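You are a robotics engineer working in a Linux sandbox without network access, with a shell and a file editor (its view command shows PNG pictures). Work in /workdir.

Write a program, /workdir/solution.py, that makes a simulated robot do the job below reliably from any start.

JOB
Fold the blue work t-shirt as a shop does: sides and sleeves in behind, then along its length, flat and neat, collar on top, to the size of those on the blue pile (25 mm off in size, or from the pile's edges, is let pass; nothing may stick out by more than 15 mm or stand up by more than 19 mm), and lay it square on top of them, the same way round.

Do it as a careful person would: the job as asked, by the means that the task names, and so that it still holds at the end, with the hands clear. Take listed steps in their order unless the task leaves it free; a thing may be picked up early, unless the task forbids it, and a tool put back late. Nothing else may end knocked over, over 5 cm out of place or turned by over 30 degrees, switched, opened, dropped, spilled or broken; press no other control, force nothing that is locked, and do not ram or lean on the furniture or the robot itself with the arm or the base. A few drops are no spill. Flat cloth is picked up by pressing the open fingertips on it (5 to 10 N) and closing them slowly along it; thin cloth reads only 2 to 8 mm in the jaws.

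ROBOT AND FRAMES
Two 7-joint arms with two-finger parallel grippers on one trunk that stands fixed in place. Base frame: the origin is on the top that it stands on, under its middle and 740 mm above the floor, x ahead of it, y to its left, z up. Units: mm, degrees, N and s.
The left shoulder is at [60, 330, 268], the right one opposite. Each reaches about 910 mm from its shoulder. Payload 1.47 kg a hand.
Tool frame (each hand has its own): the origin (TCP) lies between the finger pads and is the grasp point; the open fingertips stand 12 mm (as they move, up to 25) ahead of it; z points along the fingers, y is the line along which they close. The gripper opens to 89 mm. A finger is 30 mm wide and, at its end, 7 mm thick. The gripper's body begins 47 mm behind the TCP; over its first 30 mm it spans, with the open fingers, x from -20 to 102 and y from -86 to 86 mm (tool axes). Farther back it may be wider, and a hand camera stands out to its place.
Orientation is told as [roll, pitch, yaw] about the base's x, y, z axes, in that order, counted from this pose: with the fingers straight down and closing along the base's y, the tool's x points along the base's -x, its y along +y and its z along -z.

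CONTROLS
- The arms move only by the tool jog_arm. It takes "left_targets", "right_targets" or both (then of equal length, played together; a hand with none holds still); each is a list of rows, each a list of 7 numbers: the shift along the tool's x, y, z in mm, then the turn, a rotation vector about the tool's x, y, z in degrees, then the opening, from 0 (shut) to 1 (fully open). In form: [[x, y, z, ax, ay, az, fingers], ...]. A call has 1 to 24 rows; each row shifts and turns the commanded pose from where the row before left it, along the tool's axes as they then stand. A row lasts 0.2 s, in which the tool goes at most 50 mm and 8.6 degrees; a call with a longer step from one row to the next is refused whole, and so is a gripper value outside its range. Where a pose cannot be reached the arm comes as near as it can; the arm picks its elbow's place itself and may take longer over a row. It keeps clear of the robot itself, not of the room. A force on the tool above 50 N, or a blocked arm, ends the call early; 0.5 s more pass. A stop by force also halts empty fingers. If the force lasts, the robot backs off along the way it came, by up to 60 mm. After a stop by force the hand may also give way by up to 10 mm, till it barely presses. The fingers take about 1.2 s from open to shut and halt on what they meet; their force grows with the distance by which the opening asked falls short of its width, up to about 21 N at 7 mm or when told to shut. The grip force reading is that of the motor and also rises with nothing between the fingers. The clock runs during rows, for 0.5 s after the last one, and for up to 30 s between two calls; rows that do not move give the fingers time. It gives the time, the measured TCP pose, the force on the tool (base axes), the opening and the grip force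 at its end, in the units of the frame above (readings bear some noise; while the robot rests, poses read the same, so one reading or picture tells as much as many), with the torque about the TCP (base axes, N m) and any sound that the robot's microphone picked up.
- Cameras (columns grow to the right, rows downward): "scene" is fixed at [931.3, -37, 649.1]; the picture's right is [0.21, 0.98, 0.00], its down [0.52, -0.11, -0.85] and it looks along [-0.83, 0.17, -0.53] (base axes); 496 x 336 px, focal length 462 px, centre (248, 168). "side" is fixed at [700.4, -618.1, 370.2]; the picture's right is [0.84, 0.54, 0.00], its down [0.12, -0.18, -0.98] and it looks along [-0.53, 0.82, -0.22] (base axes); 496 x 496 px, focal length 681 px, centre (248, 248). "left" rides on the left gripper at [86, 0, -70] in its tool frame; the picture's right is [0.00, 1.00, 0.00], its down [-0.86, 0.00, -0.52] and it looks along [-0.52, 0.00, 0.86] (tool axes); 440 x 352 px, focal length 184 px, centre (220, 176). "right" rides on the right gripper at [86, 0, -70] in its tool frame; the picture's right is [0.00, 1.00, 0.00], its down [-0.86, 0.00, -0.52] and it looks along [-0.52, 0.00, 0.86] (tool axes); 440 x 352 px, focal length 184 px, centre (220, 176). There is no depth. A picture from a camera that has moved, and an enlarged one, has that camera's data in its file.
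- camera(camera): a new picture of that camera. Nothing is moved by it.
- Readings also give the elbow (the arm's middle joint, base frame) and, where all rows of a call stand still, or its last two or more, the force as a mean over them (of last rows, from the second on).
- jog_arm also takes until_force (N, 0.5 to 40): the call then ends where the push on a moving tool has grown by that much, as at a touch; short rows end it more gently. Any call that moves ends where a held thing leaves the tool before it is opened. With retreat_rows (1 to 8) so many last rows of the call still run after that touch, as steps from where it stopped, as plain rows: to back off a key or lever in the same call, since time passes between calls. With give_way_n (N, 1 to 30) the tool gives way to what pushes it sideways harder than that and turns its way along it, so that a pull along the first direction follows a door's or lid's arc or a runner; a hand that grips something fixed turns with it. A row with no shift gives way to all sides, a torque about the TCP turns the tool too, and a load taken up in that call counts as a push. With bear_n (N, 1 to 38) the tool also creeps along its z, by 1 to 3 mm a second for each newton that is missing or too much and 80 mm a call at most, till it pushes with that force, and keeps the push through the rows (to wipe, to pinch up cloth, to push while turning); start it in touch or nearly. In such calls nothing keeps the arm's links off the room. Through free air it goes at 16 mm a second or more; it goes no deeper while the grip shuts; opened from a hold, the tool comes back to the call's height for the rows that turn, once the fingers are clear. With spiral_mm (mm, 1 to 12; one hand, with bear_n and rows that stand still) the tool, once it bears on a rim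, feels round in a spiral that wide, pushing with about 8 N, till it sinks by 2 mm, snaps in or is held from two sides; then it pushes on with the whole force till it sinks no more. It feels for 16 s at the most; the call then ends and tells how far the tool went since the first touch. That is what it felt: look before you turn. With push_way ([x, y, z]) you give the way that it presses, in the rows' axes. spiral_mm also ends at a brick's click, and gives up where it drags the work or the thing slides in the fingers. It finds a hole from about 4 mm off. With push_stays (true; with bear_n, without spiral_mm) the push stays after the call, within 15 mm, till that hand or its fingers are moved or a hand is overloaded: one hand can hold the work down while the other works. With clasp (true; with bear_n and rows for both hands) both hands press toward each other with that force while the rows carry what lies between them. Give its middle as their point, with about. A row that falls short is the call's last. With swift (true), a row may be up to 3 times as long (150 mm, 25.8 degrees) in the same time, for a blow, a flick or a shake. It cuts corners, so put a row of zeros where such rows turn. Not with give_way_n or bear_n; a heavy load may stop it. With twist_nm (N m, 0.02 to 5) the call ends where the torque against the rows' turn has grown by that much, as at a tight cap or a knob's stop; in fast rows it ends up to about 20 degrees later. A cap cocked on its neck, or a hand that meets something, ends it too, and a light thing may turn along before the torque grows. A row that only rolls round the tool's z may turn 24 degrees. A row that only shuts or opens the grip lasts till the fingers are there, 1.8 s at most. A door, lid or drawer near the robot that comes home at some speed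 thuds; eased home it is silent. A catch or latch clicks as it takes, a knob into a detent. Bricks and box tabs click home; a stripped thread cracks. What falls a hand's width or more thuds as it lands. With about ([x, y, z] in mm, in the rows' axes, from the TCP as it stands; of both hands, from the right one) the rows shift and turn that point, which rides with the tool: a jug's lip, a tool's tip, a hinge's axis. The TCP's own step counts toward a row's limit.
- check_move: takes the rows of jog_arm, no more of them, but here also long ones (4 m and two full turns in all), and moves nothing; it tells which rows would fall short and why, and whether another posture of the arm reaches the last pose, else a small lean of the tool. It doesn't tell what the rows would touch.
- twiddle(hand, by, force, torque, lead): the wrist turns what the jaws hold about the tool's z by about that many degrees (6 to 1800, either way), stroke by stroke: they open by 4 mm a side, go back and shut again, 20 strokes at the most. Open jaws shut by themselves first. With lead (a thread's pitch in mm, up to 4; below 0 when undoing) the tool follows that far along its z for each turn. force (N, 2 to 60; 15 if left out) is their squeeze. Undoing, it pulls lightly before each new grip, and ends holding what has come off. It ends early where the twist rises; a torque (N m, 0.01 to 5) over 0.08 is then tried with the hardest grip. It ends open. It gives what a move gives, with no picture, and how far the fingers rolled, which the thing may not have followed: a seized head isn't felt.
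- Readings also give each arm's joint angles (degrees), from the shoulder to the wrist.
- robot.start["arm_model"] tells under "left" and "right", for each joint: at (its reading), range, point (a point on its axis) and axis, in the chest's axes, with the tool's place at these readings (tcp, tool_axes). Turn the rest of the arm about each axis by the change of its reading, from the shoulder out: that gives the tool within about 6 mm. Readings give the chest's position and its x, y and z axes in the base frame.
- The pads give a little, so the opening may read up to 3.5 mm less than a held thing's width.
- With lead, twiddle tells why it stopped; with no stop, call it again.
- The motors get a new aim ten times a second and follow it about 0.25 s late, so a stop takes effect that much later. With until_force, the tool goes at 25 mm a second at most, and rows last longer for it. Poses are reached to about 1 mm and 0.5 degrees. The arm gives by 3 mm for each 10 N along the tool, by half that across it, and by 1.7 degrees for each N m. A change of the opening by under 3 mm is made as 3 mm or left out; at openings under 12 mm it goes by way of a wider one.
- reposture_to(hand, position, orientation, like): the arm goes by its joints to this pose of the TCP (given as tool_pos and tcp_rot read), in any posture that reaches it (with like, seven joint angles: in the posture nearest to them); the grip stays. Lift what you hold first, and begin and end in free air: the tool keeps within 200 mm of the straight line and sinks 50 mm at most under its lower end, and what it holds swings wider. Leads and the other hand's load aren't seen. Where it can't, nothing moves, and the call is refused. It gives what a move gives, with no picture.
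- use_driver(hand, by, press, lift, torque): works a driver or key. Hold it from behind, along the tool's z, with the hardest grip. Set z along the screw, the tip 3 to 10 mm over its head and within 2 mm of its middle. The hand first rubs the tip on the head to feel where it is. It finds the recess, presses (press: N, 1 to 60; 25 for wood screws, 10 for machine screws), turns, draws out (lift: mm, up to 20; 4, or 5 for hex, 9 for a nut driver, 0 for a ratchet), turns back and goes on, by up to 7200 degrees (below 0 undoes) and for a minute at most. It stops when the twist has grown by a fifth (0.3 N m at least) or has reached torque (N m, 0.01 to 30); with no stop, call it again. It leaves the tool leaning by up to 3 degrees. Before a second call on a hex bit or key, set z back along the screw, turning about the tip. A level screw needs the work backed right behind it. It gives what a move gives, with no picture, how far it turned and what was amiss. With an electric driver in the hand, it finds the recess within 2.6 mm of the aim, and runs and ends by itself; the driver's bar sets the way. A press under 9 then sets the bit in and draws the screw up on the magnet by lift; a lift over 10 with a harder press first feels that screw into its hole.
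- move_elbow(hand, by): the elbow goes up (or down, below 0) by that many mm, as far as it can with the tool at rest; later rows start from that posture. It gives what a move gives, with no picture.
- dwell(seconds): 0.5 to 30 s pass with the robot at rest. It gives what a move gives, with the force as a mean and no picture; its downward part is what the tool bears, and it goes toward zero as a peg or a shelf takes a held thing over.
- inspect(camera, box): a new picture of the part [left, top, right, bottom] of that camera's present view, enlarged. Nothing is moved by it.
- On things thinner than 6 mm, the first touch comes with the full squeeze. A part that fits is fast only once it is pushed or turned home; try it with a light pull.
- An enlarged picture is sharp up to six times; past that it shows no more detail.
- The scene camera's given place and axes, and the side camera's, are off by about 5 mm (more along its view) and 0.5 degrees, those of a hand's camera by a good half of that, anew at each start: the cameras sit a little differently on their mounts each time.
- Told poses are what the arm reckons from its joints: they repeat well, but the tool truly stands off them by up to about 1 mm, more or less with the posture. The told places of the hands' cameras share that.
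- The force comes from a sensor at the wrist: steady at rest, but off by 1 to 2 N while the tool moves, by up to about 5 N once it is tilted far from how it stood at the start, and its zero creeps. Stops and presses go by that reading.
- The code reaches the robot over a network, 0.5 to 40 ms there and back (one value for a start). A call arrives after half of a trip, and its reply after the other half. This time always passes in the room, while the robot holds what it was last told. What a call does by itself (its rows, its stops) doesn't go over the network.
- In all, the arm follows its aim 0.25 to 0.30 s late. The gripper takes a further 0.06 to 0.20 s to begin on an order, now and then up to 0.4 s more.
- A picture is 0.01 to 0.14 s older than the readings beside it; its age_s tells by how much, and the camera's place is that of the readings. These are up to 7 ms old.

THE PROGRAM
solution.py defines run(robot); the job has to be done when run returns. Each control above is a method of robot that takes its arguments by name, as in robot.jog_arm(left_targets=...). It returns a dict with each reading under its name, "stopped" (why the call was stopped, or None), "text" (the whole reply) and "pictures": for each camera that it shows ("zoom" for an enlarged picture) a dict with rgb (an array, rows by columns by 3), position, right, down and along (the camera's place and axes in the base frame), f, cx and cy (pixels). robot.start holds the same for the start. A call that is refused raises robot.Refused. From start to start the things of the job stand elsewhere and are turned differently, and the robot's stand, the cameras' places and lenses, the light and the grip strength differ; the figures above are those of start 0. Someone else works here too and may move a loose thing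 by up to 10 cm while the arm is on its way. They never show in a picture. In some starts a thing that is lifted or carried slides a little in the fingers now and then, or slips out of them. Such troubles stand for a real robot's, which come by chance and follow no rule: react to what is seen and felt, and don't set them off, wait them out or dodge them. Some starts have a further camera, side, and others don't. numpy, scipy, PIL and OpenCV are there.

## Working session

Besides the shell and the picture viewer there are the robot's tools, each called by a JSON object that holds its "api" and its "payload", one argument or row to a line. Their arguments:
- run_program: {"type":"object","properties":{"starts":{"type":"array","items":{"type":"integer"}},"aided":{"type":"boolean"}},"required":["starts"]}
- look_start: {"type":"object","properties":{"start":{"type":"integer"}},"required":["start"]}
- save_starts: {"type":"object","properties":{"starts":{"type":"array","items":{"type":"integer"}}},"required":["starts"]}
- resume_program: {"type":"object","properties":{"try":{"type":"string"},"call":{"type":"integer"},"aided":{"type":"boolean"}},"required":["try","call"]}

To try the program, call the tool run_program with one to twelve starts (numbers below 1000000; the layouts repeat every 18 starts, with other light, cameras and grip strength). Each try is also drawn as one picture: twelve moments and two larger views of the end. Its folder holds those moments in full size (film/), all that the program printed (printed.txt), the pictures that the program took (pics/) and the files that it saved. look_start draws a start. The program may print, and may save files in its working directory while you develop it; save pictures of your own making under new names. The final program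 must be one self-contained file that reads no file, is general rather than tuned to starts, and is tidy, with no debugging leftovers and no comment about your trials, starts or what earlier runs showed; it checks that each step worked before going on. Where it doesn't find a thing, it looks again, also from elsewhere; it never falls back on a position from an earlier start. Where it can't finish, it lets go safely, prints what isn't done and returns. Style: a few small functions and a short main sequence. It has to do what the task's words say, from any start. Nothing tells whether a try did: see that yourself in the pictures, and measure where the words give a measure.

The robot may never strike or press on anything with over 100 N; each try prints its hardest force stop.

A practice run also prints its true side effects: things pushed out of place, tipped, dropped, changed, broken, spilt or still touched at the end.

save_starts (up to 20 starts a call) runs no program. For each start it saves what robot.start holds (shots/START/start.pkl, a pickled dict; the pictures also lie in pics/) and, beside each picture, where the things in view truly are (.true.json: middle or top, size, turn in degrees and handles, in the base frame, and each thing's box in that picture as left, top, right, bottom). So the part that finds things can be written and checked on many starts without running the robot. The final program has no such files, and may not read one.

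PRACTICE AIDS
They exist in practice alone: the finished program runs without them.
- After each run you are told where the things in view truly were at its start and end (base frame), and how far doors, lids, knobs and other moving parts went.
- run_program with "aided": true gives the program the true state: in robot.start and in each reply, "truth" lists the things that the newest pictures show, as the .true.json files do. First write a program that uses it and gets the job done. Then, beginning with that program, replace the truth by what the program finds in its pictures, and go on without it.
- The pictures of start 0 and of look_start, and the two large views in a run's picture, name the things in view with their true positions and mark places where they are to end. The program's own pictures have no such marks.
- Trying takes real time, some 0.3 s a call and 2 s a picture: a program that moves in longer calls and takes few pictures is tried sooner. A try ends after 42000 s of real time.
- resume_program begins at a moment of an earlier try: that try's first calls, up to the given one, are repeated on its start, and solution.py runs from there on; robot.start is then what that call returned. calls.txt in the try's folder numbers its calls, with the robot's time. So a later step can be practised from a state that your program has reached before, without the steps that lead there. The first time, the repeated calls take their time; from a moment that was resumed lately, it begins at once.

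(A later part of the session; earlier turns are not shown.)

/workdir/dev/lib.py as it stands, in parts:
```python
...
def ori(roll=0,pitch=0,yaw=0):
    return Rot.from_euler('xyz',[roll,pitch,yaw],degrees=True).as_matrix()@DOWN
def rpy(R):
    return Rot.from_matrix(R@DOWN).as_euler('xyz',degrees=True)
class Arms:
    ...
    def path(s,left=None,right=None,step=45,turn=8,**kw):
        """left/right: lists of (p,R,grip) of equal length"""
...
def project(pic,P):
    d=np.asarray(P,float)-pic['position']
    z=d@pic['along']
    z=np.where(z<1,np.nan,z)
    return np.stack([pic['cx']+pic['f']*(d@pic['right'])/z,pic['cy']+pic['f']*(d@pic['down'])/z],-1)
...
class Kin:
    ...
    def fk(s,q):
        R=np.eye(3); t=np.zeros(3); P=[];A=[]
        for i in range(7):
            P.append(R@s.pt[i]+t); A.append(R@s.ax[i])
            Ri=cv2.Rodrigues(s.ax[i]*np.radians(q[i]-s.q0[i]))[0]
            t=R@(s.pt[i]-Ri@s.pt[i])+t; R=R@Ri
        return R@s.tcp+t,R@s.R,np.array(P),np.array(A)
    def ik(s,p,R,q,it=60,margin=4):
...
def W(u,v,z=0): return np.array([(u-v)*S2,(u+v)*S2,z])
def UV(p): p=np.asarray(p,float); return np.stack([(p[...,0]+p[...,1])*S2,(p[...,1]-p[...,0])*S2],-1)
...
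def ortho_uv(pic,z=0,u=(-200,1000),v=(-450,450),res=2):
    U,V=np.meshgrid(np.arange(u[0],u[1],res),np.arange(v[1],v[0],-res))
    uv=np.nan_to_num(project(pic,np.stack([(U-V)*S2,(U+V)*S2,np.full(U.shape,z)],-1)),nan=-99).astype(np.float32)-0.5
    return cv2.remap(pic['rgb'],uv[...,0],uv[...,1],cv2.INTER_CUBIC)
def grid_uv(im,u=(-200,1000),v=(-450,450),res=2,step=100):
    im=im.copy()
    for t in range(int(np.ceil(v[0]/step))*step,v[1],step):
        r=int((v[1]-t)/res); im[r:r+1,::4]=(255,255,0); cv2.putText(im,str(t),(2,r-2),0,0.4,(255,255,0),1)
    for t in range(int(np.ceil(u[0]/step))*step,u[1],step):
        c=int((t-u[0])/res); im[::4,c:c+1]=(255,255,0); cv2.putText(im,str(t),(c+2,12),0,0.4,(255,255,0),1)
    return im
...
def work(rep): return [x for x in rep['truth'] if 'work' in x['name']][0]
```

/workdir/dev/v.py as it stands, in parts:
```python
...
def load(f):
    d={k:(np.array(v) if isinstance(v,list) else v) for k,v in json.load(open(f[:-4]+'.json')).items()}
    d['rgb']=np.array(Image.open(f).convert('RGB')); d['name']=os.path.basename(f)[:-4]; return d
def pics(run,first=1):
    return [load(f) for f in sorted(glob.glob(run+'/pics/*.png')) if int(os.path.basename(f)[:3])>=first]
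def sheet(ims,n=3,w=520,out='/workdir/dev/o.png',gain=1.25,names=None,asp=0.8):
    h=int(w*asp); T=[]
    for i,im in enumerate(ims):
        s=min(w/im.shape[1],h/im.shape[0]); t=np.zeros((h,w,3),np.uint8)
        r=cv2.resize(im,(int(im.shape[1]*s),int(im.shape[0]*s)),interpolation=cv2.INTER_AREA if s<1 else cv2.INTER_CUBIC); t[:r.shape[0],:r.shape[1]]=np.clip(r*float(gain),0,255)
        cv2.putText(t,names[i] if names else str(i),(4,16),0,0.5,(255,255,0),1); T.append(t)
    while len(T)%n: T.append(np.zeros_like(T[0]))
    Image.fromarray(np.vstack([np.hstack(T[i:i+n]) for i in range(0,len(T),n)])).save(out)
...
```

View /workdir/dev/o.png

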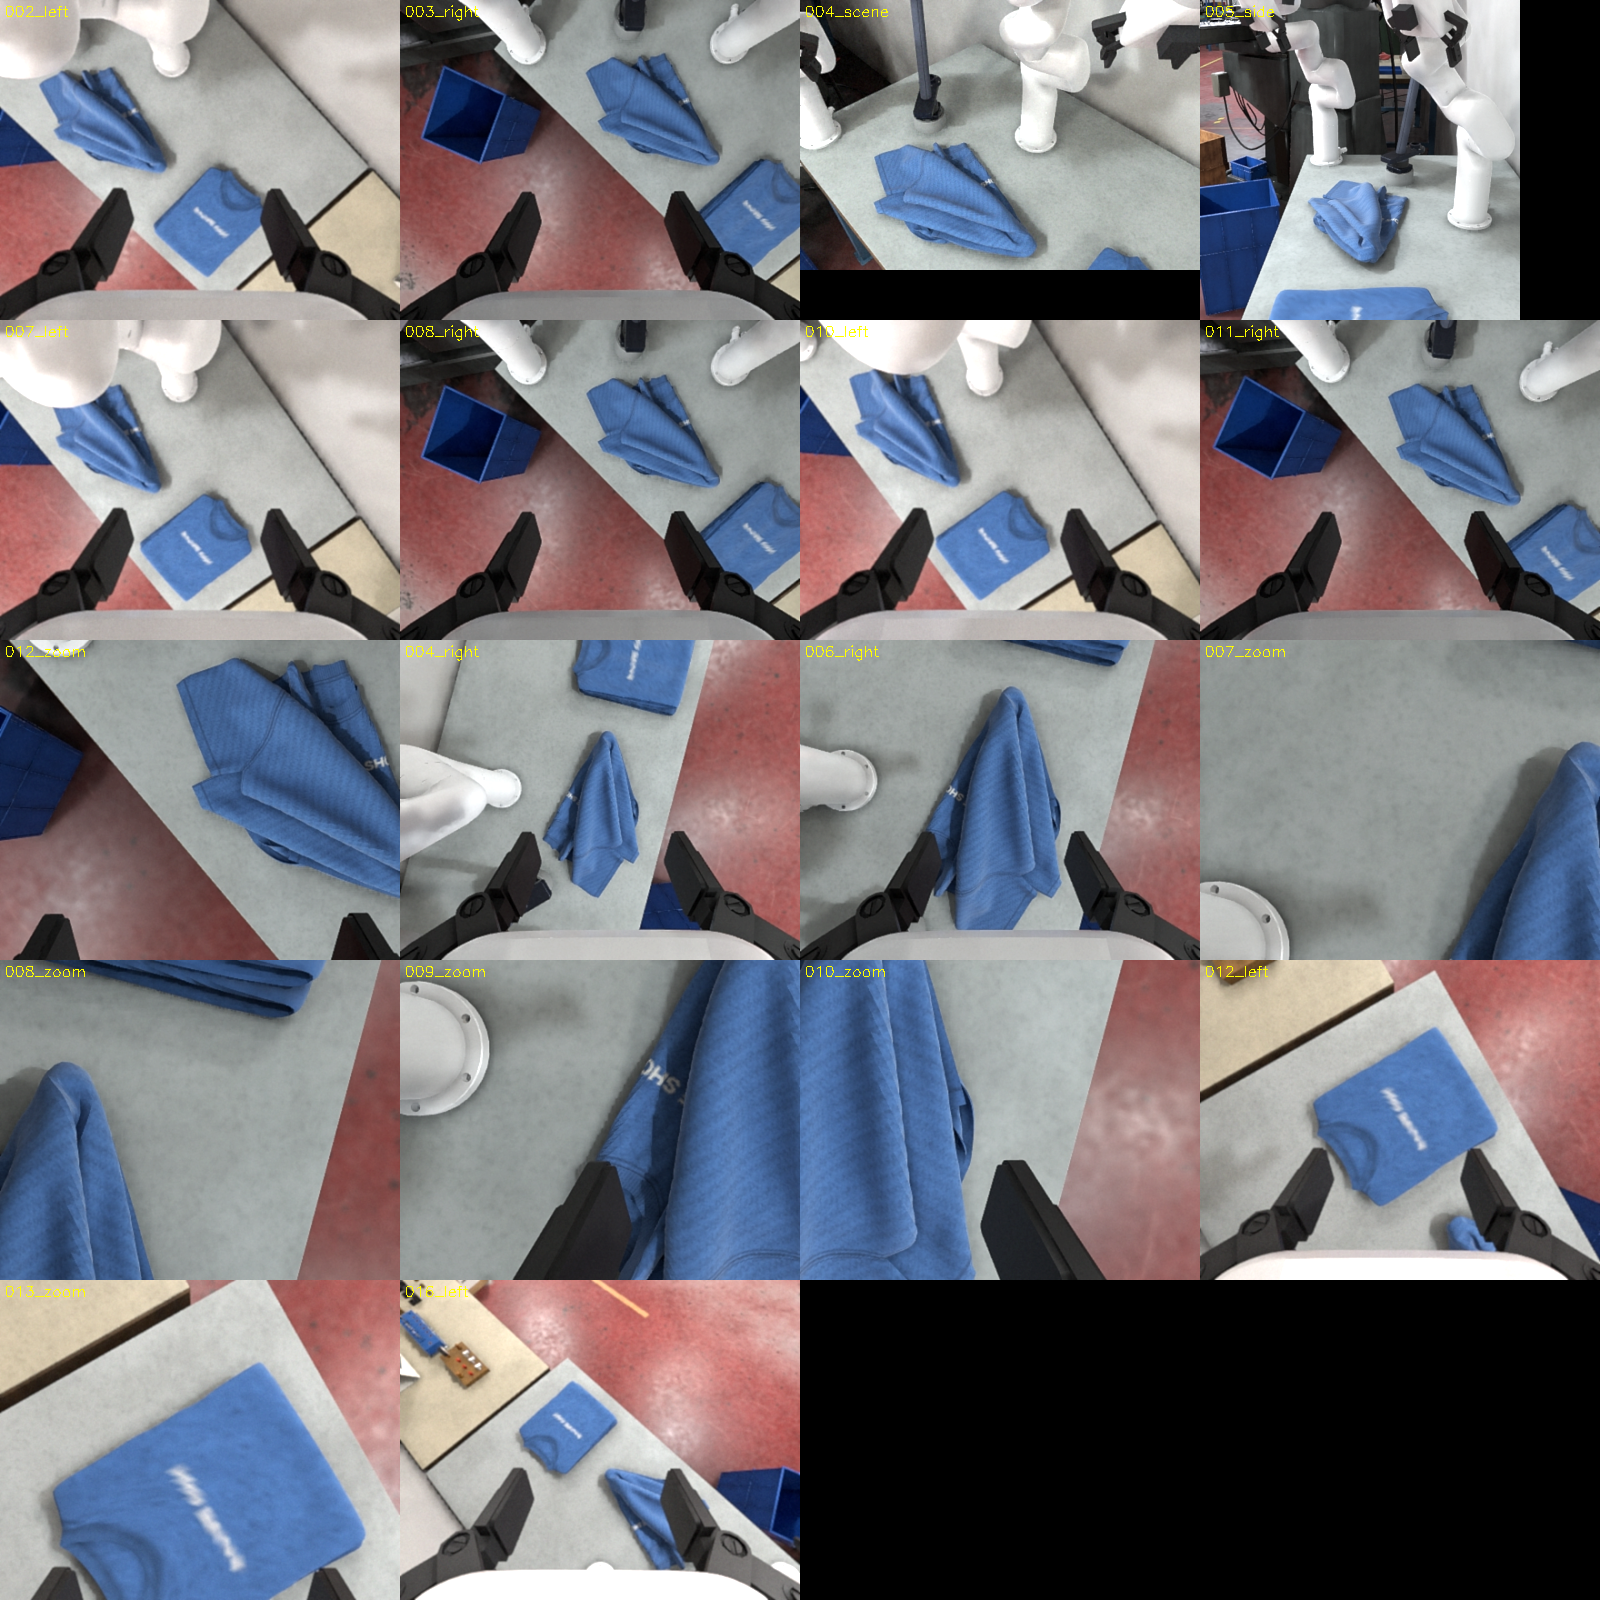

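```bash
cd /workdir; python3 - <<'E'
import sys; sys.path.insert(0,'dev')
from v import *
P={p['name']:p for p in pics('runs/003_start2')}
ims=[]
for n,z in (('012_left',35),('016_left',35),('004_right',35)):
    im=grid_uv(ortho_uv(P[n],z,(580,1000),(-350,130),0.7),(580,1000),(-350,130),0.7,50)
    c=np.array([784.9,-114.6]); a=np.radians(2); ex=np.array([np.cos(a),np.sin(a)]); ey=np.array([-ex[1],ex[0]])
    pts=np.array([c+sx*143*ex+sy*186*ey for sx,sy in ((1,1),(1,-1),(-1,-1),(-1,1))])
    cv2.polylines(im,[np.round(np.c_[(pts[:,0]-580)/.7,(130-pts[:,1])/.7]).astype(np.int32)],True,(255,0,0),1)
    ims.append(im)
Image.fromarray(np.hstack(ims)).save('dev/o.png')
E
```

```text
(no output)
```

View /workdir/dev/o.png

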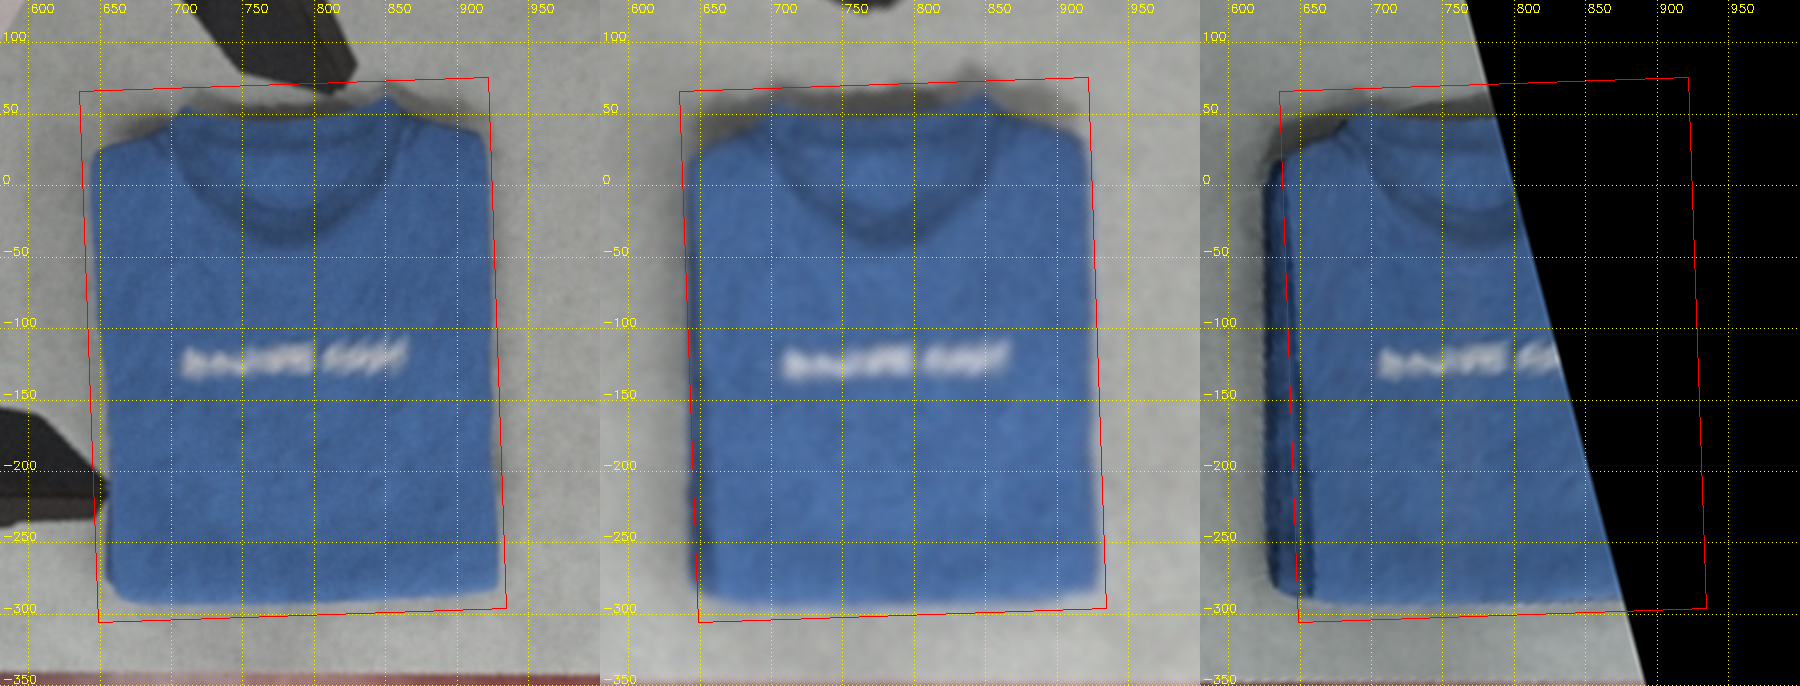

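```bash
mkdir -p /workdir/dev/src; cd /workdir/dev; cat > src/core.py <<'E'
"""Folds the blue t-shirt as a shop does and lays it on the blue pile.

All places are in bench coordinates: u along the bench, v toward the wall, z up from its top.
"""
import cv2
import numpy as np
from scipy import ndimage
from scipy.spatial.transform import Rotation

HANDS = ('left', 'right')
BENCH = Rotation.from_euler('z', 45, degrees=True).as_matrix()   # the bench's axes in the base frame
DOWN = np.diag([-1., 1., -1.])
BASE = {'left': np.array([276., 191.]), 'right': np.array([-191., -276.])}
TIP = 25          # how far the shut fingertips stand ahead of the TCP
JAWS = 0.4        # opening for a pinch


class Trouble(Exception):
    """A step did not work."""


# ---------------------------------------------------------------- geometry

def unit(degrees):
    return np.array([np.cos(np.radians(degrees)), np.sin(np.radians(degrees))])


def heading(way):
    return np.degrees(np.arctan2(way[1], way[0]))


def wrap(degrees):
    return (degrees + 180) % 360 - 180


def facing(yaw, lean=0, toward=0):
    """Tool axes: fingers down with the camera toward yaw, then the fingers leant toward a heading."""
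    tilt = Rotation.from_rotvec([*(lean * unit(toward - 90)), 0], degrees=True)
    return (tilt * Rotation.from_euler('z', yaw + 180, degrees=True)).as_matrix() @ DOWN


def tips_at(place, height, axes, opening=0.):
    """The pose that has the fingertips at a place and height."""
    return np.array([*place, height], float) - TIP * axes[:, 2], axes, opening


# ---------------------------------------------------------------- the arms

class Arms:
    """The robot's controls in bench coordinates. A pose is (position, axes, opening); None keeps a part."""

    def __init__(self, robot):
        self.robot = robot
        self.state = robot.start
        self.opening = {hand: 1. for hand in HANDS}

    def call(self, control, **arguments):
        reply = getattr(self.robot, control)(**arguments)
        if 'left_tool_pos' in reply:
            self.state = reply
        return reply

    def pose(self, hand):
        turn = Rotation.from_euler('xyz', self.state[hand + '_tcp_rot'], degrees=True).as_matrix()
        return BENCH.T @ self.state[hand + '_tool_pos'], BENCH.T @ turn @ DOWN, self.opening[hand]

    def tips(self, hand):
        position, axes, _ = self.pose(hand)
        return position + TIP * axes[:, 2]

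    def width(self, hand):
        return self.state[hand + '_gripper_width']

    def rows(self, rows, **options):
        """Plays rows for one hand or both; tells why they were stopped, if they were."""
        for first in range(0, len(next(iter(rows.values()))), 24):
            part = {hand: np.array(r[first:first + 24], float).tolist() for hand, r in rows.items()}
            reply = self.call('jog_arm', **{hand + '_targets': r for hand, r in part.items()}, **options)
            self.opening.update({hand: r[-1][6] for hand, r in part.items()})
            if reply['stopped']:
                return reply['stopped']
        return None

    def move(self, step=48, **ways):
        """Takes the hands through their lists of poses together, in straight lines."""
        now = {hand: self.pose(hand) for hand in ways}
        rows = {hand: [] for hand in ways}
        for goals in zip(*ways.values()):
            legs, count = {}, 1
            for hand, goal in zip(ways, goals):
                goal = [old if new is None else new for old, new in zip(now[hand], goal)]
                turn = Rotation.from_matrix(now[hand][1].T @ goal[1]).as_rotvec(degrees=True)
                legs[hand] = now[hand], goal[0] - now[hand][0], turn, goal[2]
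                count = max(count, np.linalg.norm(legs[hand][1]) / step, np.linalg.norm(turn) / 8.4)
                now[hand] = goal
            count = int(np.ceil(count))
            for hand, ((_, axes, opening), shift, turn, final) in legs.items():
                for k in range(count):
                    axes_k = axes @ Rotation.from_rotvec(turn * k / count, degrees=True).as_matrix()
                    rows[hand].append([*(axes_k.T @ shift / count), *(turn / count),
                                       np.interp(k + 1, [0, count], [opening, final])])
        return self.rows(rows)

    def reposture(self, hand, position, axes):
        """Goes to a pose by the joints, ending with the elbow up and the wrist unwound."""
        bearing = heading(position[:2] - BASE[hand])
        side = -1 if hand == 'left' else 1
        like = [side * (bearing + 45), 0, 0, 90, 0, 90, wrap(bearing - heading(axes[:, 0]))]
        self.call('reposture_to', hand=hand, position=(BENCH @ position).tolist(), like=[float(q) for q in like],
                  orientation=Rotation.from_matrix(BENCH @ axes @ DOWN).as_euler('xyz', degrees=True).tolist())

    def picture(self, camera):
        picture = dict(self.call('camera', camera=camera)['pictures'][camera])
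        for key in ('position', 'right', 'down', 'along'):
            picture[key] = BENCH.T @ picture[key]
        return picture
E
cat > fake.py <<'E'
"""kinematic stand-in for the robot"""
import sys; sys.path.insert(0,'/workdir/dev')
from lib import Kin,ori,rpy,Rot,np,pickle,UV
B=Rot.from_euler('z',45,degrees=True).as_matrix()
def segd(a,b,c,d):
    t=np.linspace(0,1,9)[:,None]; P=a+(b-a)*t; e=d-c
    s=np.clip(((P-c)@e)/max(e@e,1e-9),0,1)[:,None]
    return np.linalg.norm(P-(c+e*s),axis=1).min()
def caps(k,q,g):
    p,R,P,A=k.fk(q); w=28+30*g
    off=P[4]-A[4]*((P[4]-P[3])@A[4])
    base=P[0]*[1,1,0]
    return {'col':(base,P[0],63),'sho':(P[1]-35*A[1],P[1]+35*A[1],60),'up':(P[1],P[2],55),'elb':(P[3]-30*A[3],P[3]+30*A[3],55),
      'fore':(off,P[4],48),'wri':(P[4]-25*A[5],P[4]+25*A[5],45),'w2':(P[4],P[6],42),'hand':(P[6],p-80*R[:,2],45),
      'body':(p-55*R[:,2]-w*R[:,1],p-55*R[:,2]+w*R[:,1],25),'cam':(p-75*R[:,2],p-75*R[:,2]+88*R[:,0],24),'fing':(p-30*R[:,2],p+12*R[:,2],16)}
POLE=B@[-14,28,0]
class Fake:
    class Refused(Exception): pass
    def __init__(s,n,verbose=True):
        s.start=pickle.load(open(f'/workdir/shots/{n}/start.pkl','rb')); s.n=n
        s.k={h:Kin(s.start,h) for h in ('left','right')}
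        s.q={h:np.array(s.start[h+'_joint angles']) for h in s.k}; s.g={h:1. for h in s.k}
        s.cmd={h:s.k[h].fk(s.q[h])[:2] for h in s.k}; s.t=0; s.verbose=verbose; s.calls=0; s.tag=''; s.worst={}; s.hist=[]
        import json,glob
        T={}
        for f in glob.glob(f'/workdir/shots/{n}/pics/*.true.json'):
            for t in json.load(open(f))['things']: T[(t['name'],tuple(t['centre']))]=t
        s.start['truth']=list(T.values()); s.reset()
    def reset(s): s.m={'wall':(1e9,''),'arms':(1e9,''),'self':(1e9,''),'pole':(1e9,''),'lim':(1e9,''),'short':(0,'')}
    def low(s,k,v,t):
        if v<s.m[k][0]: s.m[k]=(v,t)
    def check(s):
        C={h:caps(s.k[h],s.q[h],s.g[h]) for h in s.k}
        s.hist.append((s.tag,{h:s.q[h].copy() for h in s.k},dict(s.g)))
        for n,(a,b,r) in C['left'].items(): s.low('wall',430-max(UV(a)[1],UV(b)[1])-r,n)
        for n,(a,b,r) in C['left'].items():
            for n2,(c,d,r2) in C['right'].items():
                if np.linalg.norm(a+b-c-d)<900: s.low('arms',segd(a,b,c,d)-r-r2,f'L{n}-R{n2}')
        for h in C:
            for n in ('wri','w2','hand','body','cam','fing'):
                for n2 in ('col','sho','up'):
                    a,b,r=C[h][n]; c,d,r2=C[h][n2]; s.low('self',segd(a,b,c,d)-r-r2,f'{h[0]} {n}-{n2}')
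            for n,(a,b,r) in C[h].items():
                s.low('pole',min(segd(a,b,POLE,POLE+[0,0,50])-55,segd(a,b,POLE,POLE+[0,0,900])-20)-r,f'{h[0]} {n}')
            d=np.minimum(s.q[h]-s.k[h].lim[:,0],s.k[h].lim[:,1]-s.q[h]); s.low('lim',d.min(),f'{h[0]} J{d.argmin()+1}')
    def reply(s,name):
        s.calls+=1; r={'stopped':None,'time':round(s.t,1),'text':'','pictures':{},'truth':s.start['truth']}
        for h in s.k:
            p,R,P,A=s.k[h].fk(s.q[h])
            r.update({h+'_tool_pos':p,h+'_tcp_rot':rpy(R),h+'_gripper_width':max(3.2,s.g[h]*88.9),h+'_wrist_force':[0,0,0],h+'_joint angles':s.q[h].round(1).tolist(),h+'_elbow':P[3],h+'_grasp_force':0})
        if name:
            bad={k:v for k,v in s.m.items() if v[0]<{'wall':30,'arms':35,'self':12,'pole':8,'lim':5,'short':-3}[k]}
            for k,v in s.m.items():
                if v[0]<s.worst.get(k,(1e9,))[0]: s.worst[k]=(round(v[0]),v[1],s.tag)
            if s.verbose>1 or (s.verbose and bad):
                print(f'{s.calls:3d} {s.t:5.1f} {s.tag:10s}',*[f"{h[0]}{np.round(B.T@r[h+'_tool_pos']).astype(int).tolist()} q{np.round(s.q[h]).astype(int).tolist()}" for h in s.k],*[f'!{k} {v[0]:.0f} {v[1]}' for k,v in bad.items()])
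        s.reset(); return r
    def jog_arm(s,left_targets=None,right_targets=None,**kw):
        T={h:t for h,t in (('left',left_targets),('right',right_targets)) if t}
        n=len(next(iter(T.values()))); assert 1<=n<=24 and all(len(t)==n for t in T.values())
        f=3 if kw.get('swift') else 1
        for i in range(n):
            for h,t in T.items():
                r=np.array(t[i]); assert np.linalg.norm(r[:3])<=50*f and np.linalg.norm(r[3:6])<=8.6*f and 0<=r[6]<=1,r
                for _ in range(2):
                    p,R=s.cmd[h]; s.cmd[h]=(p+R@r[:3]/2,R)
                    R2=R@Rot.from_rotvec(r[3:6]*(_+1)/2,degrees=True).as_matrix()
                    s.q[h],ok=s.k[h].ik(s.cmd[h][0],R2,s.q[h],25,0)
                s.cmd[h]=(s.cmd[h][0],R2); s.g[h]=r[6]
                s.low('short',-np.linalg.norm(s.k[h].fk(s.q[h])[0]-s.cmd[h][0]),h)
            s.check()
        s.t+=.2*n+.5+(2.3 if 'bear_n' in kw else 0)
        for h in T: s.cmd[h]=s.k[h].fk(s.q[h])[:2]
        return s.reply('jog')
    def reposture_to(s,hand,position,orientation,like):
        s.q[hand],ok=s.k[hand].ik(np.array(position),ori(*orientation),like,200); assert ok
        s.cmd[hand]=s.k[hand].fk(s.q[hand])[:2]; s.t+=4; s.check(); return s.reply('rep')
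    def dwell(s,seconds): s.t+=seconds; return s.reply('')
    def camera(s,camera):
        r=s.reply('')
        if camera in s.k:
            p,R=s.k[camera].fk(s.q[camera])[:2]
            pic={'position':p+R@[86,0,-70],'right':R@[0,1,0],'down':R@[-.857,0,-.516],'along':R@[-.516,0,.857],'f':184,'cx':220,'cy':176,'rgb':np.zeros((352,440,3),np.uint8)}
        else: pic=s.start['pictures'][camera]
        r['pictures']={camera:pic}; return r
E
python3 - <<'E'
import sys; sys.path.insert(0,'/workdir/dev'); sys.path.insert(0,'/workdir/dev/src')
from fake import *; from core import *
f=Fake(2,2); a=Arms(f)
for h,p,y in (('left',(500,-200,300),-60),('left',(500,-200,300),0),('left',(500,-200,300),-120),('right',(30,-420,300),-30),('right',(30,-420,300),30)):
    a.reposture(h,np.array(p,float),facing(y)); print(heading(np.array(p[:2])-BASE[h])-y)
print(facing(0,30,0).round(2))
# reach map
k=f.k['right']
for z in (50,150,250,410):
  o=[]
  for t in (0,20,30,40,50,60,70,80,90,100):
    best=0;q=np.array([45,40,0,120,0,60,0.])
    for r in range(600,960,4):
        p,R,_=tips_at(BASE['right']+[r,0],z,facing(0,t,0))
        q,ok=k.ik(BENCH@p,BENCH@R,q,60,1)
        if ok: best=r
        elif best: break
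    o.append((t,best))
  print(z,o)
E
```

```text
  1   4.0            l[500, -200, 300] q[15, -6, 0, 111, 0, 74, 0] r[321, -335, 331] q[27, 7, 13, 92, -2, 81, -140]
-0.19203501865261785
  2   8.0            l[500, -200, 300] q[13, -6, 2, 111, 0, 74, 60] r[321, -335, 331] q[27, 7, 13, 92, -2, 81, -140]
-60.19203501865262
  3  12.0            l[500, -200, 300] q[18, -6, -2, 111, 0, 74, -60] r[321, -335, 331] q[27, 7, 13, 92, -2, 81, -140]
59.80796498134738
  4  16.0            l[500, -200, 300] q[18, -6, -2, 111, 0, 74, -60] r[30, -420, 300] q[12, -43, 0, 141, 0, 82, -3]
-3.0876104501262986
  5  20.0            l[500, -200, 300] q[18, -6, -2, 111, 0, 74, -60] r[30, -420, 300] q[12, -43, 0, 141, 0, 82, -63]
-63.0876104501263
[[ 0.87 -0.    0.5 ]
 [-0.   -1.    0.  ]
 [ 0.5  -0.   -0.87]]
50 [(0, 720), (20, 812), (30, 848), (40, 876), (50, 896), (60, 904), (70, 900), (80, 896), (90, 856), (100, 0)]
150 [(0, 704), (20, 804), (30, 844), (40, 880), (50, 904), (60, 920), (70, 920), (80, 912), (90, 916), (100, 864)]
250 [(0, 672), (20, 776), (30, 824), (40, 864), (50, 896), (60, 920), (70, 928), (80, 928), (90, 912), (100, 920)]
410 [(0, 0), (20, 696), (30, 752), (40, 808), (50, 852), (60, 884), (70, 908), (80, 920), (90, 916), (100, 900)]
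```

```bash
cd /workdir/dev; sed -i 's/wrap(bearing - heading(axes\[:, 0\]))\]/side * wrap(bearing - heading(axes[:, 0]))]/' src/core.py
cat > src/exp1.py <<'E'

# ---------------------------------------------------------------- experiment
import time as _time
LOG=[]
def UV(p): return (BENCH.T@np.array([*p[:3]] if len(p)>2 else [*p,0],float))
def heapmap(t):
    ref=np.array([[306,-102],[327,81],[339,0],[133,-120],[102,93],[444,310]],float)
    cur=np.array([c[:2] for c in t['own_corners']]+[t['neck'][:2],t['corners'][0][:2]])
    A=ref-ref.mean(0); B=cur-cur.mean(0)
    th=np.arctan2((A[:,0]*B[:,1]-A[:,1]*B[:,0]).sum(),(A*B).sum())
    M=np.array([[np.cos(th),-np.sin(th)],[np.sin(th),np.cos(th)]])
    return (lambda p:UV(M@(np.array(p,float)-ref.mean(0))+cur.mean(0))[:2]),np.degrees(th)
def work(rep):
    w=[x for x in rep.get('truth') or [] if 'work' in x['name']]
    return w[0] if w else None
def top(rep):
    w=[x for x in rep.get('truth') or [] if 'folded' in x['name'] and x['centre'][2]>20]
    return w[0] if w else None
class Dev(Arms):
    tag=''
    def __init__(s,robot): super().__init__(robot); s.t0=_time.time(); s.n=0; s.work=work(robot.start); s.top=top(robot.start); s.real=not hasattr(robot,'worst'); s.fresh=True
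    def mark(s,t):
        s.tag=t
        if not s.real: s.robot.tag=t
    def call(s,control,**kw):
        try: r=super().call(control,**kw)
        except s.robot.Refused as e:
            s.log('REFUSED',control,str(e)[:300]); raise
        s.n+=1
        if work(r): s.work=work(r)
        if top(r): s.top=top(r)
        if control in('camera','inspect'):
            w=work(r)
            s.log('   pic',kw['camera'],*( [[UV(c).round().astype(int).tolist() for c in w['own_corners']+[w['neck']]],'top',w['top_z'],'open',w['lies_open']] if w else []))
        else:
            l=s.state
            s.log(f"{s.n} {s.tag} t{l['time']} r{_time.time()-s.t0:.0f}",*[f"|{h[0]} {s.tips(h).round().astype(int).tolist()} F{UV(l[h+'_wrist_force']).round(1).tolist()} w{l[h+'_gripper_width']} q{np.round(l[h+'_joint angles']).astype(int).tolist()}" for h in HANDS], r.get('stopped') or '')
        return r
    def log(s,*a):
        if s.real:
            with open('log.txt','a') as f: print(*a,file=f)
DRY=False
def Z(z,place): return max(z,85) if DRY and 0<place[0]<600 and -340<place[1]<80 else z
def pinch(a,spots,above=70,height=6):
    """spots: hand -> (place, axes)"""
    a.move(**{h:[tips_at(p,max(above,Z(height,p)+20),R,JAWS),tips_at(p,Z(height,p),R,JAWS)] for h,(p,R) in spots.items()})
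    rows={h:[[0,0,0,0,0,0,g] for g in (JAWS,JAWS*2/3,JAWS/3,0)] for h in spots}
    a.rows(rows,**({} if DRY else {'bear_n':7}))
def release(a,hands,up=70,opening=.3):
    a.move(**{h:[(None,None,opening)] for h in hands})
    a.move(**{h:[(a.pose(h)[0]-35*a.pose(h)[1][:,2],None,None),(a.pose(h)[0]-35*a.pose(h)[1][:,2]+[0,0,up],None,None)] for h in hands})
def view(place,height,yaw,opening=1.):
    R=facing(yaw,31,yaw)
    return np.array([*place,height])-R@[86,0,-70],R,opening
def pair(right,way,span,height,axes,rise=0):
    left=np.array(right)+span*unit(way)
    return {'left':tips_at(left,Z(height+rise,left),axes[0]),'right':tips_at(right,Z(height,right),axes[1])}
def carry(a,stations,**kw):
    return a.move(**{h:[s[h] for s in stations] for h in HANDS},**kw)
def stepA(a,V):
    M,th=heapmap(a.work); a.mark('A')
    tip=M(np.array([138,-125])+22*np.array([.93,.37])+24*np.array([-.37,.93])); hem=M([308,-75])
    a.reposture('right',np.array([30.,-430,300]),facing(-25))
    a.reposture('left',*view((480,-130),620,-45)[:2]); a.picture('left')
    a.move(left=[view((800,-90),430,-30)]); a.picture('left')
    a.move(left=[view((300,-170),450,-75)]); a.picture('left')
    a.mark('A tip')
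    a.move(left=[tips_at(tip+[60,0],200,facing(-10+th),JAWS)])
    pinch(a,{'left':(tip,facing(-10+th))})
    a.mark('A hem')
    a.move(left=[tips_at(tip+[20,20],100,facing(-15+th)),tips_at(tip+[190,90],200,facing(-45))],right=[(None,None,None),tips_at((60,-350),175,facing(55+th),JAWS)])
    a.picture('right')
    pinch(a,{'right':(hem,facing(55+th))})
    a.mark('A out')
    S=V['span']
    ax=lambda lean,yl=-70:(facing(yl,lean,-90),facing(0,lean,-90))
    carry(a,[{'left':tips_at((380,-200),355,facing(-70,15,-90)),'right':tips_at((60,-300),275,facing(15,15,-90))},pair((20,-455),0,S,430,ax(40))])
    a.picture('scene'); a.mark('A in')
    carry(a,[pair((10,-405),3,S,175,ax(15)),pair((-5,-280),12,S,65,ax(0)),pair((-35,-170),17,S,35,ax(0,-50)),
             pair((-78,-64),20,S-10,12,(facing(-35,12,180),facing(10)))])
    a.picture('scene')
def stepB(a,V):
    a.mark('B right')
    release(a,['right'])
    a.move(right=[view((170,-200),430,10)]); a.picture('right')
    w=a.work; c=UV(w['own_corners'][0])[:2]; neck=UV(w['neck'])[:2]
    if DRY or not a.real: c=np.array([-90.,-42]); neck=c+641*unit(8)-232*unit(98)
    ang=heading(neck-c)+np.degrees(np.arctan2(232,641)); e,n=unit(ang),unit(ang+90); a.log('axis',ang,np.linalg.norm(neck-c))
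    pr=c+20*e-94*n
    pinch(a,{'right':(pr,facing(ang))},above=110)
    a.picture('right'); a.mark('B left')
    release(a,['left'])
    a.move(left=[view((480,-130),480,-45)]); a.picture('left'); a.picture('scene')
    if a.real and not DRY: neck=UV(a.work['neck'])[:2]
    pl=neck-28*e+138*n
    pinch(a,{'left':(pl,facing(ang))},above=110)
    a.picture('left'); a.mark('B fold')
    span=np.linalg.norm(pl-pr); T=V['tension']; H=V['lift']; L=V['lean']
    e,n=unit(15),unit(105); end=np.array([-85.,-60]); ax=lambda l:(facing(15,l,-75),facing(15,l,-75))
    carry(a,[pair(pr+[25,-25],ang+1,span+T/2,60,(facing(ang),facing(ang))),pair((0,-295),13,span+T,H,ax(0))])
    a.picture('scene'); a.picture('side')
    carry(a,[pair((-25,-215),15,span+T,150,ax(0)),pair(end-45*n+[4,0],15,span+T,25,ax(L)),pair(end,15,span,5,ax(L))])
    a.picture('scene')
    release(a,HANDS)
    return end,span
def stepC(a,V,end,span):
    a.mark('C look'); e,n=unit(15),unit(105)
    a.move(left=[view((480,-60),480,-45)],right=[view((100,-230),430,10)]); a.picture('left'); a.picture('right'); a.picture('scene')
    pr=end-(270-V['lean']*.3)*n; pl=pr+span*e
    a.mark('C pinch')
    pinch(a,{'left':(pl,facing(15)),'right':(pr,facing(15))},above=110)
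    a.picture('left'); a.picture('right'); a.mark('C fold')
    T=V['tension']; H=V['lift']; L=V['lean']; ax=lambda l:(facing(15,l,105),facing(15,l,105))
    carry(a,[pair(pr+50*n+[8,0],15,span+T/2,60,ax(0)),pair(pr+V['back']*n,15,span+T,H,ax(0))])
    a.picture('scene'); a.picture('side')
    carry(a,[pair(pr+40*n+[5,0],15,span+T,25,ax(L)),pair(pr+[3,0],15,span,5,ax(L))])
    a.picture('scene')
    release(a,HANDS)
    return pr
def reach(point,height):
    """fingers along the arm, and the place pulled in to where the right arm gets"""
    d=point-BASE['right']; lim=np.interp(height,[50,150,250,410],[898,912,920,912])
    return point-max(0,np.linalg.norm(d)-lim)*unit(heading(d))
def stepD(a,V,pr2,span):
    a.mark('D look'); e,n=unit(15),unit(105)
    a.move(left=[view((480,-60),480,-45)],right=[view((100,-230),430,10)]); a.picture('left'); a.picture('right'); a.picture('scene')
    t=a.top; pc=UV(t['centre'])[:2]; rot=t['yaw']-45
    mid=pr2+(span+28+24-352)*e
    pl=mid+14*n; pr=mid+250*n; S=236
    spin=V['spin']
    a.mark('D pinch')
    a.move(left=[tips_at(pl+[150,-30],200,facing(-75),JAWS)],right=[tips_at(pr+[-120,-60],200,facing(-75+spin),JAWS)])
    pinch(a,{'left':(pl,facing(-75)),'right':(pr,facing(-75+spin))},above=90)
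    a.picture('left'); a.picture('right'); a.mark('D lift')
    def st(r,way,z,tl,tr,S=S+V['dten'],tow=None):
        r=np.array(r,float); l=r+S*unit(way)
        return {'left':tips_at(l,z,facing(way,tl,way)),'right':tips_at(r,z,facing(way+spin,tr,way if tow is None else tow))}
    x,y=unit(rot),unit(rot+90)
    fin=pc-S/2*x-(174-8)*y
    def over(d,z,tl,tr):
        r=reach(fin+d*y,z); b=heading(r-BASE['right'])
        return st(r,rot,z,tl,tr,tow=b)
    carry(a,[st(pr+[10,-20],-72,110,0,0),st(pr+[60,-90],-55,260,5,5),st((340,-110),-25,410,10,25)])
    a.picture('scene'); a.picture('side'); a.mark('D over')
    carry(a,[st((480,-20),-8,420,15,50),over(350,415,25,80)])
    a.picture('scene'); a.picture('side'); a.picture('right'); a.mark('D drape')
    carry(a,[over(290,355,25,77),over(190,245,25,70),over(95,140,28,64),over(25,65,32,58),over(0,50,35,57)],step=V['dstep'])
    a.picture('scene'); a.picture('left'); a.picture('right'); a.mark('D off')
    release(a,HANDS)
    a.move(left=[view(pc,430,-30)],right=[tips_at((330,-330),250,facing(0,30,0),.5)]); a.picture('left'); a.picture('side'); a.picture('scene')
    a.move(right=[tips_at(pc-[280,0],60,facing(0,40,0),1)]); a.picture('right')
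V0=dict(span=535,tension=18,lift=245,lean=25,back=225,spin=0,dten=8,dstep=48)
VAR={}
def run(robot):
    a=Dev(robot); key=tuple(int(c) for c in a.work['centre'][:2]); V={**V0,**VAR.get(key,{})}; a.log(key,V)
    stepA(a,V); end,span=stepB(a,V); pr=stepC(a,V,end,span); stepD(a,V,pr,span)
E
cat > t1.py <<'E'
import sys; sys.path.insert(0,'/workdir/dev')
from fake import Fake
src=open('/workdir/dev/src/core.py').read()+open('/workdir/dev/src/'+sys.argv[1]).read()
G={}; exec(src,G)
for n in map(int,sys.argv[3:]):
    f=Fake(n,int(sys.argv[2])); print('start',n)
    try: G['run'](f)
    except Exception as e:
        import traceback; traceback.print_exc()
    print(f.t,f.worst)
E
time python3 t1.py exp1.py 2 2
```

```text
start 2
  1   4.0 A          l[622, 23, 354] q[-115, -58, 54, 110, 46, 107, 117] r[30, -430, 300] q[10, -42, 0, 141, 0, 81, -10]
  2   8.0 A          l[453, -103, 516] q[15, -41, 3, 116, -7, 76, 17] r[30, -430, 300] q[10, -42, 0, 141, 0, 81, -10] !wall 17 up
  4  10.1 A          l[767, -71, 326] q[9, -7, -25, 120, -3, 35, 0] r[30, -430, 300] q[10, -42, 0, 141, 0, 81, -10] !wall 22 up
  6  12.8 A          l[290, -134, 346] q[34, -57, 10, 151, 3, 54, 10] r[30, -430, 300] q[10, -42, 0, 141, 0, 81, -10] !wall -56 up
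  8  15.1 A tip      l[99, -173, 225] q[12, -21, 53, 130, 19, 65, 90] r[30, -430, 300] q[10, -42, 0, 141, 0, 81, -10] !wall -46 up
  9  16.6 A tip      l[39, -173, 31] q[23, 25, 53, 135, -35, 35, 139] r[30, -430, 300] q[10, -42, 0, 141, 0, 81, -10]
 10  20.2 A tip      l[39, -173, 31] q[23, 25, 53, 135, -35, 35, 139] r[30, -430, 300] q[10, -42, 0, 141, 0, 81, -10]
 11  23.3 A hem      l[229, -83, 225] q[-65, 60, 135, 148, -38, 84, 93] r[60, -350, 200] q[36, -42, -7, 157, -5, 65, -67]
 13  25.0 A hem      l[229, -83, 225] q[-65, 60, 135, 148, -38, 84, 93] r[164, -271, 31] q[43, 3, 2, 153, 0, 24, -54]
 14  28.6 A hem      l[229, -83, 225] q[-65, 60, 135, 148, -38, 84, 93] r[164, -271, 31] q[43, 3, 2, 153, 0, 24, -54]
 15  31.9 A out      l[555, -439, 449] q[-30, 63, 110, 70, -72, 76, 24] r[20, -439, 449] q[25, -51, 9, 131, -31, 89, -16]
 17  36.0 A in       l[421, 116, 36] q[-147, 84, 96, 174, -72, 89, 36] r[-78, -64, 37] q[152, -30, -59, 172, -49, 35, 84] !wall -128 fore !self -8 r wri-sho !lim 0 r J4
 19  36.7 B right    l[421, 116, 36] q[-147, 84, 96, 174, -72, 89, 36] r[-78, -64, 37] q[152, -30, -59, 172, -49, 35, 84] !wall -128 fore
 20  37.8 B right    l[421, 116, 36] q[-147, 84, 96, 174, -72, 89, 36] r[-78, -64, 142] q[147, -55, -41, 165, -36, 66, 82] !wall -128 fore
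 21  39.7 B right    l[421, 116, 36] q[-147, 84, 96, 174, -72, 89, 36] r[133, -207, 326] q[127, -80, -35, 149, -61, 86, 52] !wall -128 fore
 23  42.0 B right    l[421, 116, 36] q[-147, 84, 96, 174, -72, 89, 36] r[-57, -132, 31] q[134, -50, -68, 179, -66, 50, 79] !wall -128 fore !self -6 r wri-sho !lim 2 r J4
 24  45.6 B right    l[421, 116, 36] q[-147, 84, 96, 174, -72, 89, 36] r[-57, -132, 31] q[134, -50, -68, 179, -66, 50, 79] !wall -128 fore !self -6 r wri-sho !lim 2 r J4
 26  46.3 B left     l[421, 116, 36] q[-147, 84, 96, 174, -72, 89, 36] r[-57, -132, 31] q[134, -50, -68, 179, -66, 50, 79] !wall -128 fore !self -6 r wri-sho !lim 2 r J4
 27  47.4 B left     l[428, 116, 141] q[-141, 88, 123, 165, -46, 100, 38] r[-57, -132, 31] q[134, -50, -68, 179, -66, 50, 79] !wall -129 fore !self -6 r wri-sho !lim 2 r J4
 28  49.3 B left     l[453, -103, 376] q[-111, 60, 153, 140, -48, 77, 54] r[-57, -132, 31] q[134, -50, -68, 179, -66, 50, 79] !wall -120 fore !self -6 r wri-sho !lim 2 r J4
 31  52.0 B left     l[530, -50, 31] q[-88, 24, 80, 151, -46, 34, 85] r[-57, -132, 31] q[134, -50, -68, 179, -66, 50, 79] !wall -48 up !self -6 r wri-sho !lim 2 r J4
 32  55.6 B left     l[530, -50, 31] q[-88, 24, 80, 151, -46, 34, 85] r[-57, -132, 31] q[134, -50, -68, 179, -66, 50, 79] !self -6 r wri-sho !lim 2 r J4
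 34  57.5 B fold     l[595, -158, 270] q[-84, 21, 97, 110, -22, 74, 80] r[0, -295, 270] q[114, -86, -33, 149, -36, 112, 36] !self 0 r wri-sho !lim 3 r J4
 37  59.8 B fold     l[485, 104, 28] q[-171, 51, 83, 179, -78, 29, 54] r[-88, -50, 28] q[165, 0, -45, 155, -17, 48, 73] !wall -81 fore !self -15 l wri-sho !pole -27 r cam !lim 2 l J4
 39  60.5 B fold     l[485, 104, 28] q[-171, 51, 83, 179, -78, 29, 54] r[-88, -50, 28] q[165, 0, -45, 155, -17, 48, 73] !wall -79 fore !self -15 l wri-sho !pole -27 r cam !lim 2 l J4
 40  61.6 B fold     l[481, 118, 129] q[-173, 118, 105, 175, -66, 97, 65] r[-92, -36, 129] q[164, -19, -41, 148, -23, 72, 79] !wall -107 fore !self -11 l wri-sho !pole -34 r cam !lim 0 l J2 !short -31 left
 41  63.7 C look     l[453, -33, 376] q[-111, 76, 158, 145, -48, 90, 52] r[63, -237, 326] q[133, -96, -23, 154, -55, 104, 55] !wall -138 fore !pole -2 r cam !lim 1 l J2
 45  66.4 C pinch    l[556, -160, 31] q[-57, 37, 64, 130, -51, 44, 102] r[-17, -314, 31] q[77, -112, -95, 181, -94, 112, 18] !wall -70 up !self -21 r wri-sho !lim 0 r J2
 46  70.0 C pinch    l[556, -160, 31] q[-57, 37, 64, 130, -51, 44, 102] r[-17, -314, 31] q[77, -112, -95, 181, -94, 112, 18] !self -21 r wri-sho !lim 0 r J4
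 49  72.1 C fold     l[515, 62, 270] q[-135, 61, 140, 142, -34, 91, 81] r[-75, -96, 270] q[159, -71, -32, 149, -31, 98, 83] !wall -71 up !self -18 r wri-sho !lim 1 r J2
 52  74.4 C fold     l[561, -170, 27] q[-31, 46, 49, 103, -40, 77, 97] r[-12, -324, 28] q[77, -113, -97, 163, -77, 108, 8] !wall -48 up !self 12 r wri-sho !lim 1 r J2
 54  75.1 C fold     l[561, -170, 27] q[-31, 46, 49, 103, -40, 77, 97] r[-12, -324, 28] q[77, -113, -97, 163, -77, 108, 8] !lim 3 r J2
 55  76.2 C fold     l[565, -184, 129] q[-31, 38, 54, 96, -33, 89, 93] r[-8, -338, 129] q[90, -111, -71, 157, -54, 112, 17] !lim 2 r J2
 56  78.7 D look     l[453, -33, 376] q[-16, -67, 13, 149, 17, 66, -9] r[63, -237, 326] q[111, -88, -23, 156, -46, 88, 43] !lim 5 r J2
 60  81.4 D pinch    l[412, -254, 225] q[-17, -1, 45, 118, 1, 62, -2] r[81, -56, 225] q[111, -25, -24, 140, -11, 64, 124]
 61  83.1 D pinch    l[262, -224, 31] q[-2, 18, 47, 139, -25, 31, 35] r[201, 4, 31] q[108, 24, -27, 125, 19, 35, 97]
 62  86.7 D pinch    l[262, -224, 31] q[-2, 18, 47, 139, -25, 31, 35] r[201, 4, 31] q[108, 24, -27, 125, 19, 35, 97]
 65  89.6 D lift     l[557, -211, 435] q[-30, -2, 42, 87, -4, 86, 31] r[330, -106, 433] q[107, 2, -37, 88, -18, 74, 53]
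 68  92.1 D over     l[889, 71, 438] q[-49, 13, 21, 76, -13, 68, 20] r[633, 54, 419] q[66, 60, 1, 39, -4, 0, 23]
 72  95.2 D drape    l[902, -277, 70] q[-8, 60, 8, 61, -48, 41, 73] r[652, -284, 64] q[44, 71, -3, 63, -15, -11, 13]
 76  95.9 D off      l[902, -277, 70] q[-8, 60, 8, 61, -48, 41, 73] r[652, -284, 64] q[44, 71, -3, 63, -15, -11, 13]
 77  97.0 D off      l[882, -277, 169] q[-9, 48, 11, 66, -45, 48, 70] r[622, -284, 153] q[44, 53, -3, 81, -16, -11, 14]
 78  98.9 D off      l[752, -96, 326] q[-40, -7, 25, 120, 4, 35, -2] r[317, -330, 272] q[6, -14, 32, 133, 21, 30, -22]
 82 100.8 D off      l[752, -96, 326] q[-40, -7, 25, 120, 4, 35, -2] r[489, -115, 79] q[48, 40, 8, 97, -76, 11, 80]
100.8 {'wall': (-138, 'fore', 'C look'), 'arms': (41, 'Lwri-Rwri', 'D pinch'), 'self': (-21, 'r wri-sho', 'C pinch'), 'pole': (-34, 'r cam', 'B fold'), 'lim': (0, 'r J4', 'A in'), 'short': (-31, 'left', 'B fold')}
real	0m1.966s
user	0m1.989s
sys	0m0.073s
```

```bash
cd /workdir/dev; python3 - <<'E'
s=open('fake.py').read()
s=s.replace("    def dwell(","""    def move_elbow(s,hand,by):
        k=s.k[hand]; p,R=s.cmd[hand]; q=s.q[hand]; z0=k.fk(q)[2][3][2]; q0=q.copy()
        for it in range(150):
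            pc,Rc,P,A=k.fk(q); J=np.vstack([np.cross(A,pc-P).T/250,A.T]); n=np.linalg.svd(J)[2][-1]
            g=sum(n[i]*np.cross(A[i],P[3]-P[i])[2] for i in range(3))*np.sign(by)
            q2,ok=k.ik(p,R,q+np.sign(g)*n*3,20,0)
            z=k.fk(q2)[2][3][2]
            if not ok or (z-P[3][2])*np.sign(by)<0.02 or abs(z-z0)>abs(by): break
            q=q2; s.q[hand]=q
            if it%4==0: s.check()
        s.check(); s.t+=1+np.abs(q-q0).max()/60; return s.reply('elbow')
    def dwell(""")
s=s.replace("s.m={'wall':(1e9,''),","s.m={'wall':(1e9,''),'back':(1e9,''),").replace("{'wall':30,","{'wall':30,'back':0,")
s=s.replace("        for n,(a,b,r) in C['left'].items():\n            for n2","        for n,(a,b,r) in C['right'].items(): s.low('back',450+min(UV(a)[0],UV(b)[0])-r,n)\n        for n,(a,b,r) in C['left'].items():\n            for n2")
open('fake.py','w').write(s)
E
python3 - <<'E'
import sys; sys.path.insert(0,'/workdir/dev')
from v import *
ims=[]
for s in (0,2,5,9,13,16):
    st=pickle.load(open(f'/workdir/shots/{s}/start.pkl','rb'))
    for c in ('scene','side'):
        p=st['pictures'][c]; im=np.clip(p['rgb']*1.5,0,255).astype(np.uint8).copy()
        for u,col in ((-250,(255,255,0)),(-450,(0,255,0))):
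            for z in (0,300,600):
                uv=project(p,np.array([W(u,v,z) for v in (-500,100)]))
                if np.isfinite(uv).all(): cv2.polylines(im,[uv.astype(np.int32)],False,col,1)
        ims.append(im)
sheet(ims,4,450,gain=1)
E
```

```text
(no output)
```

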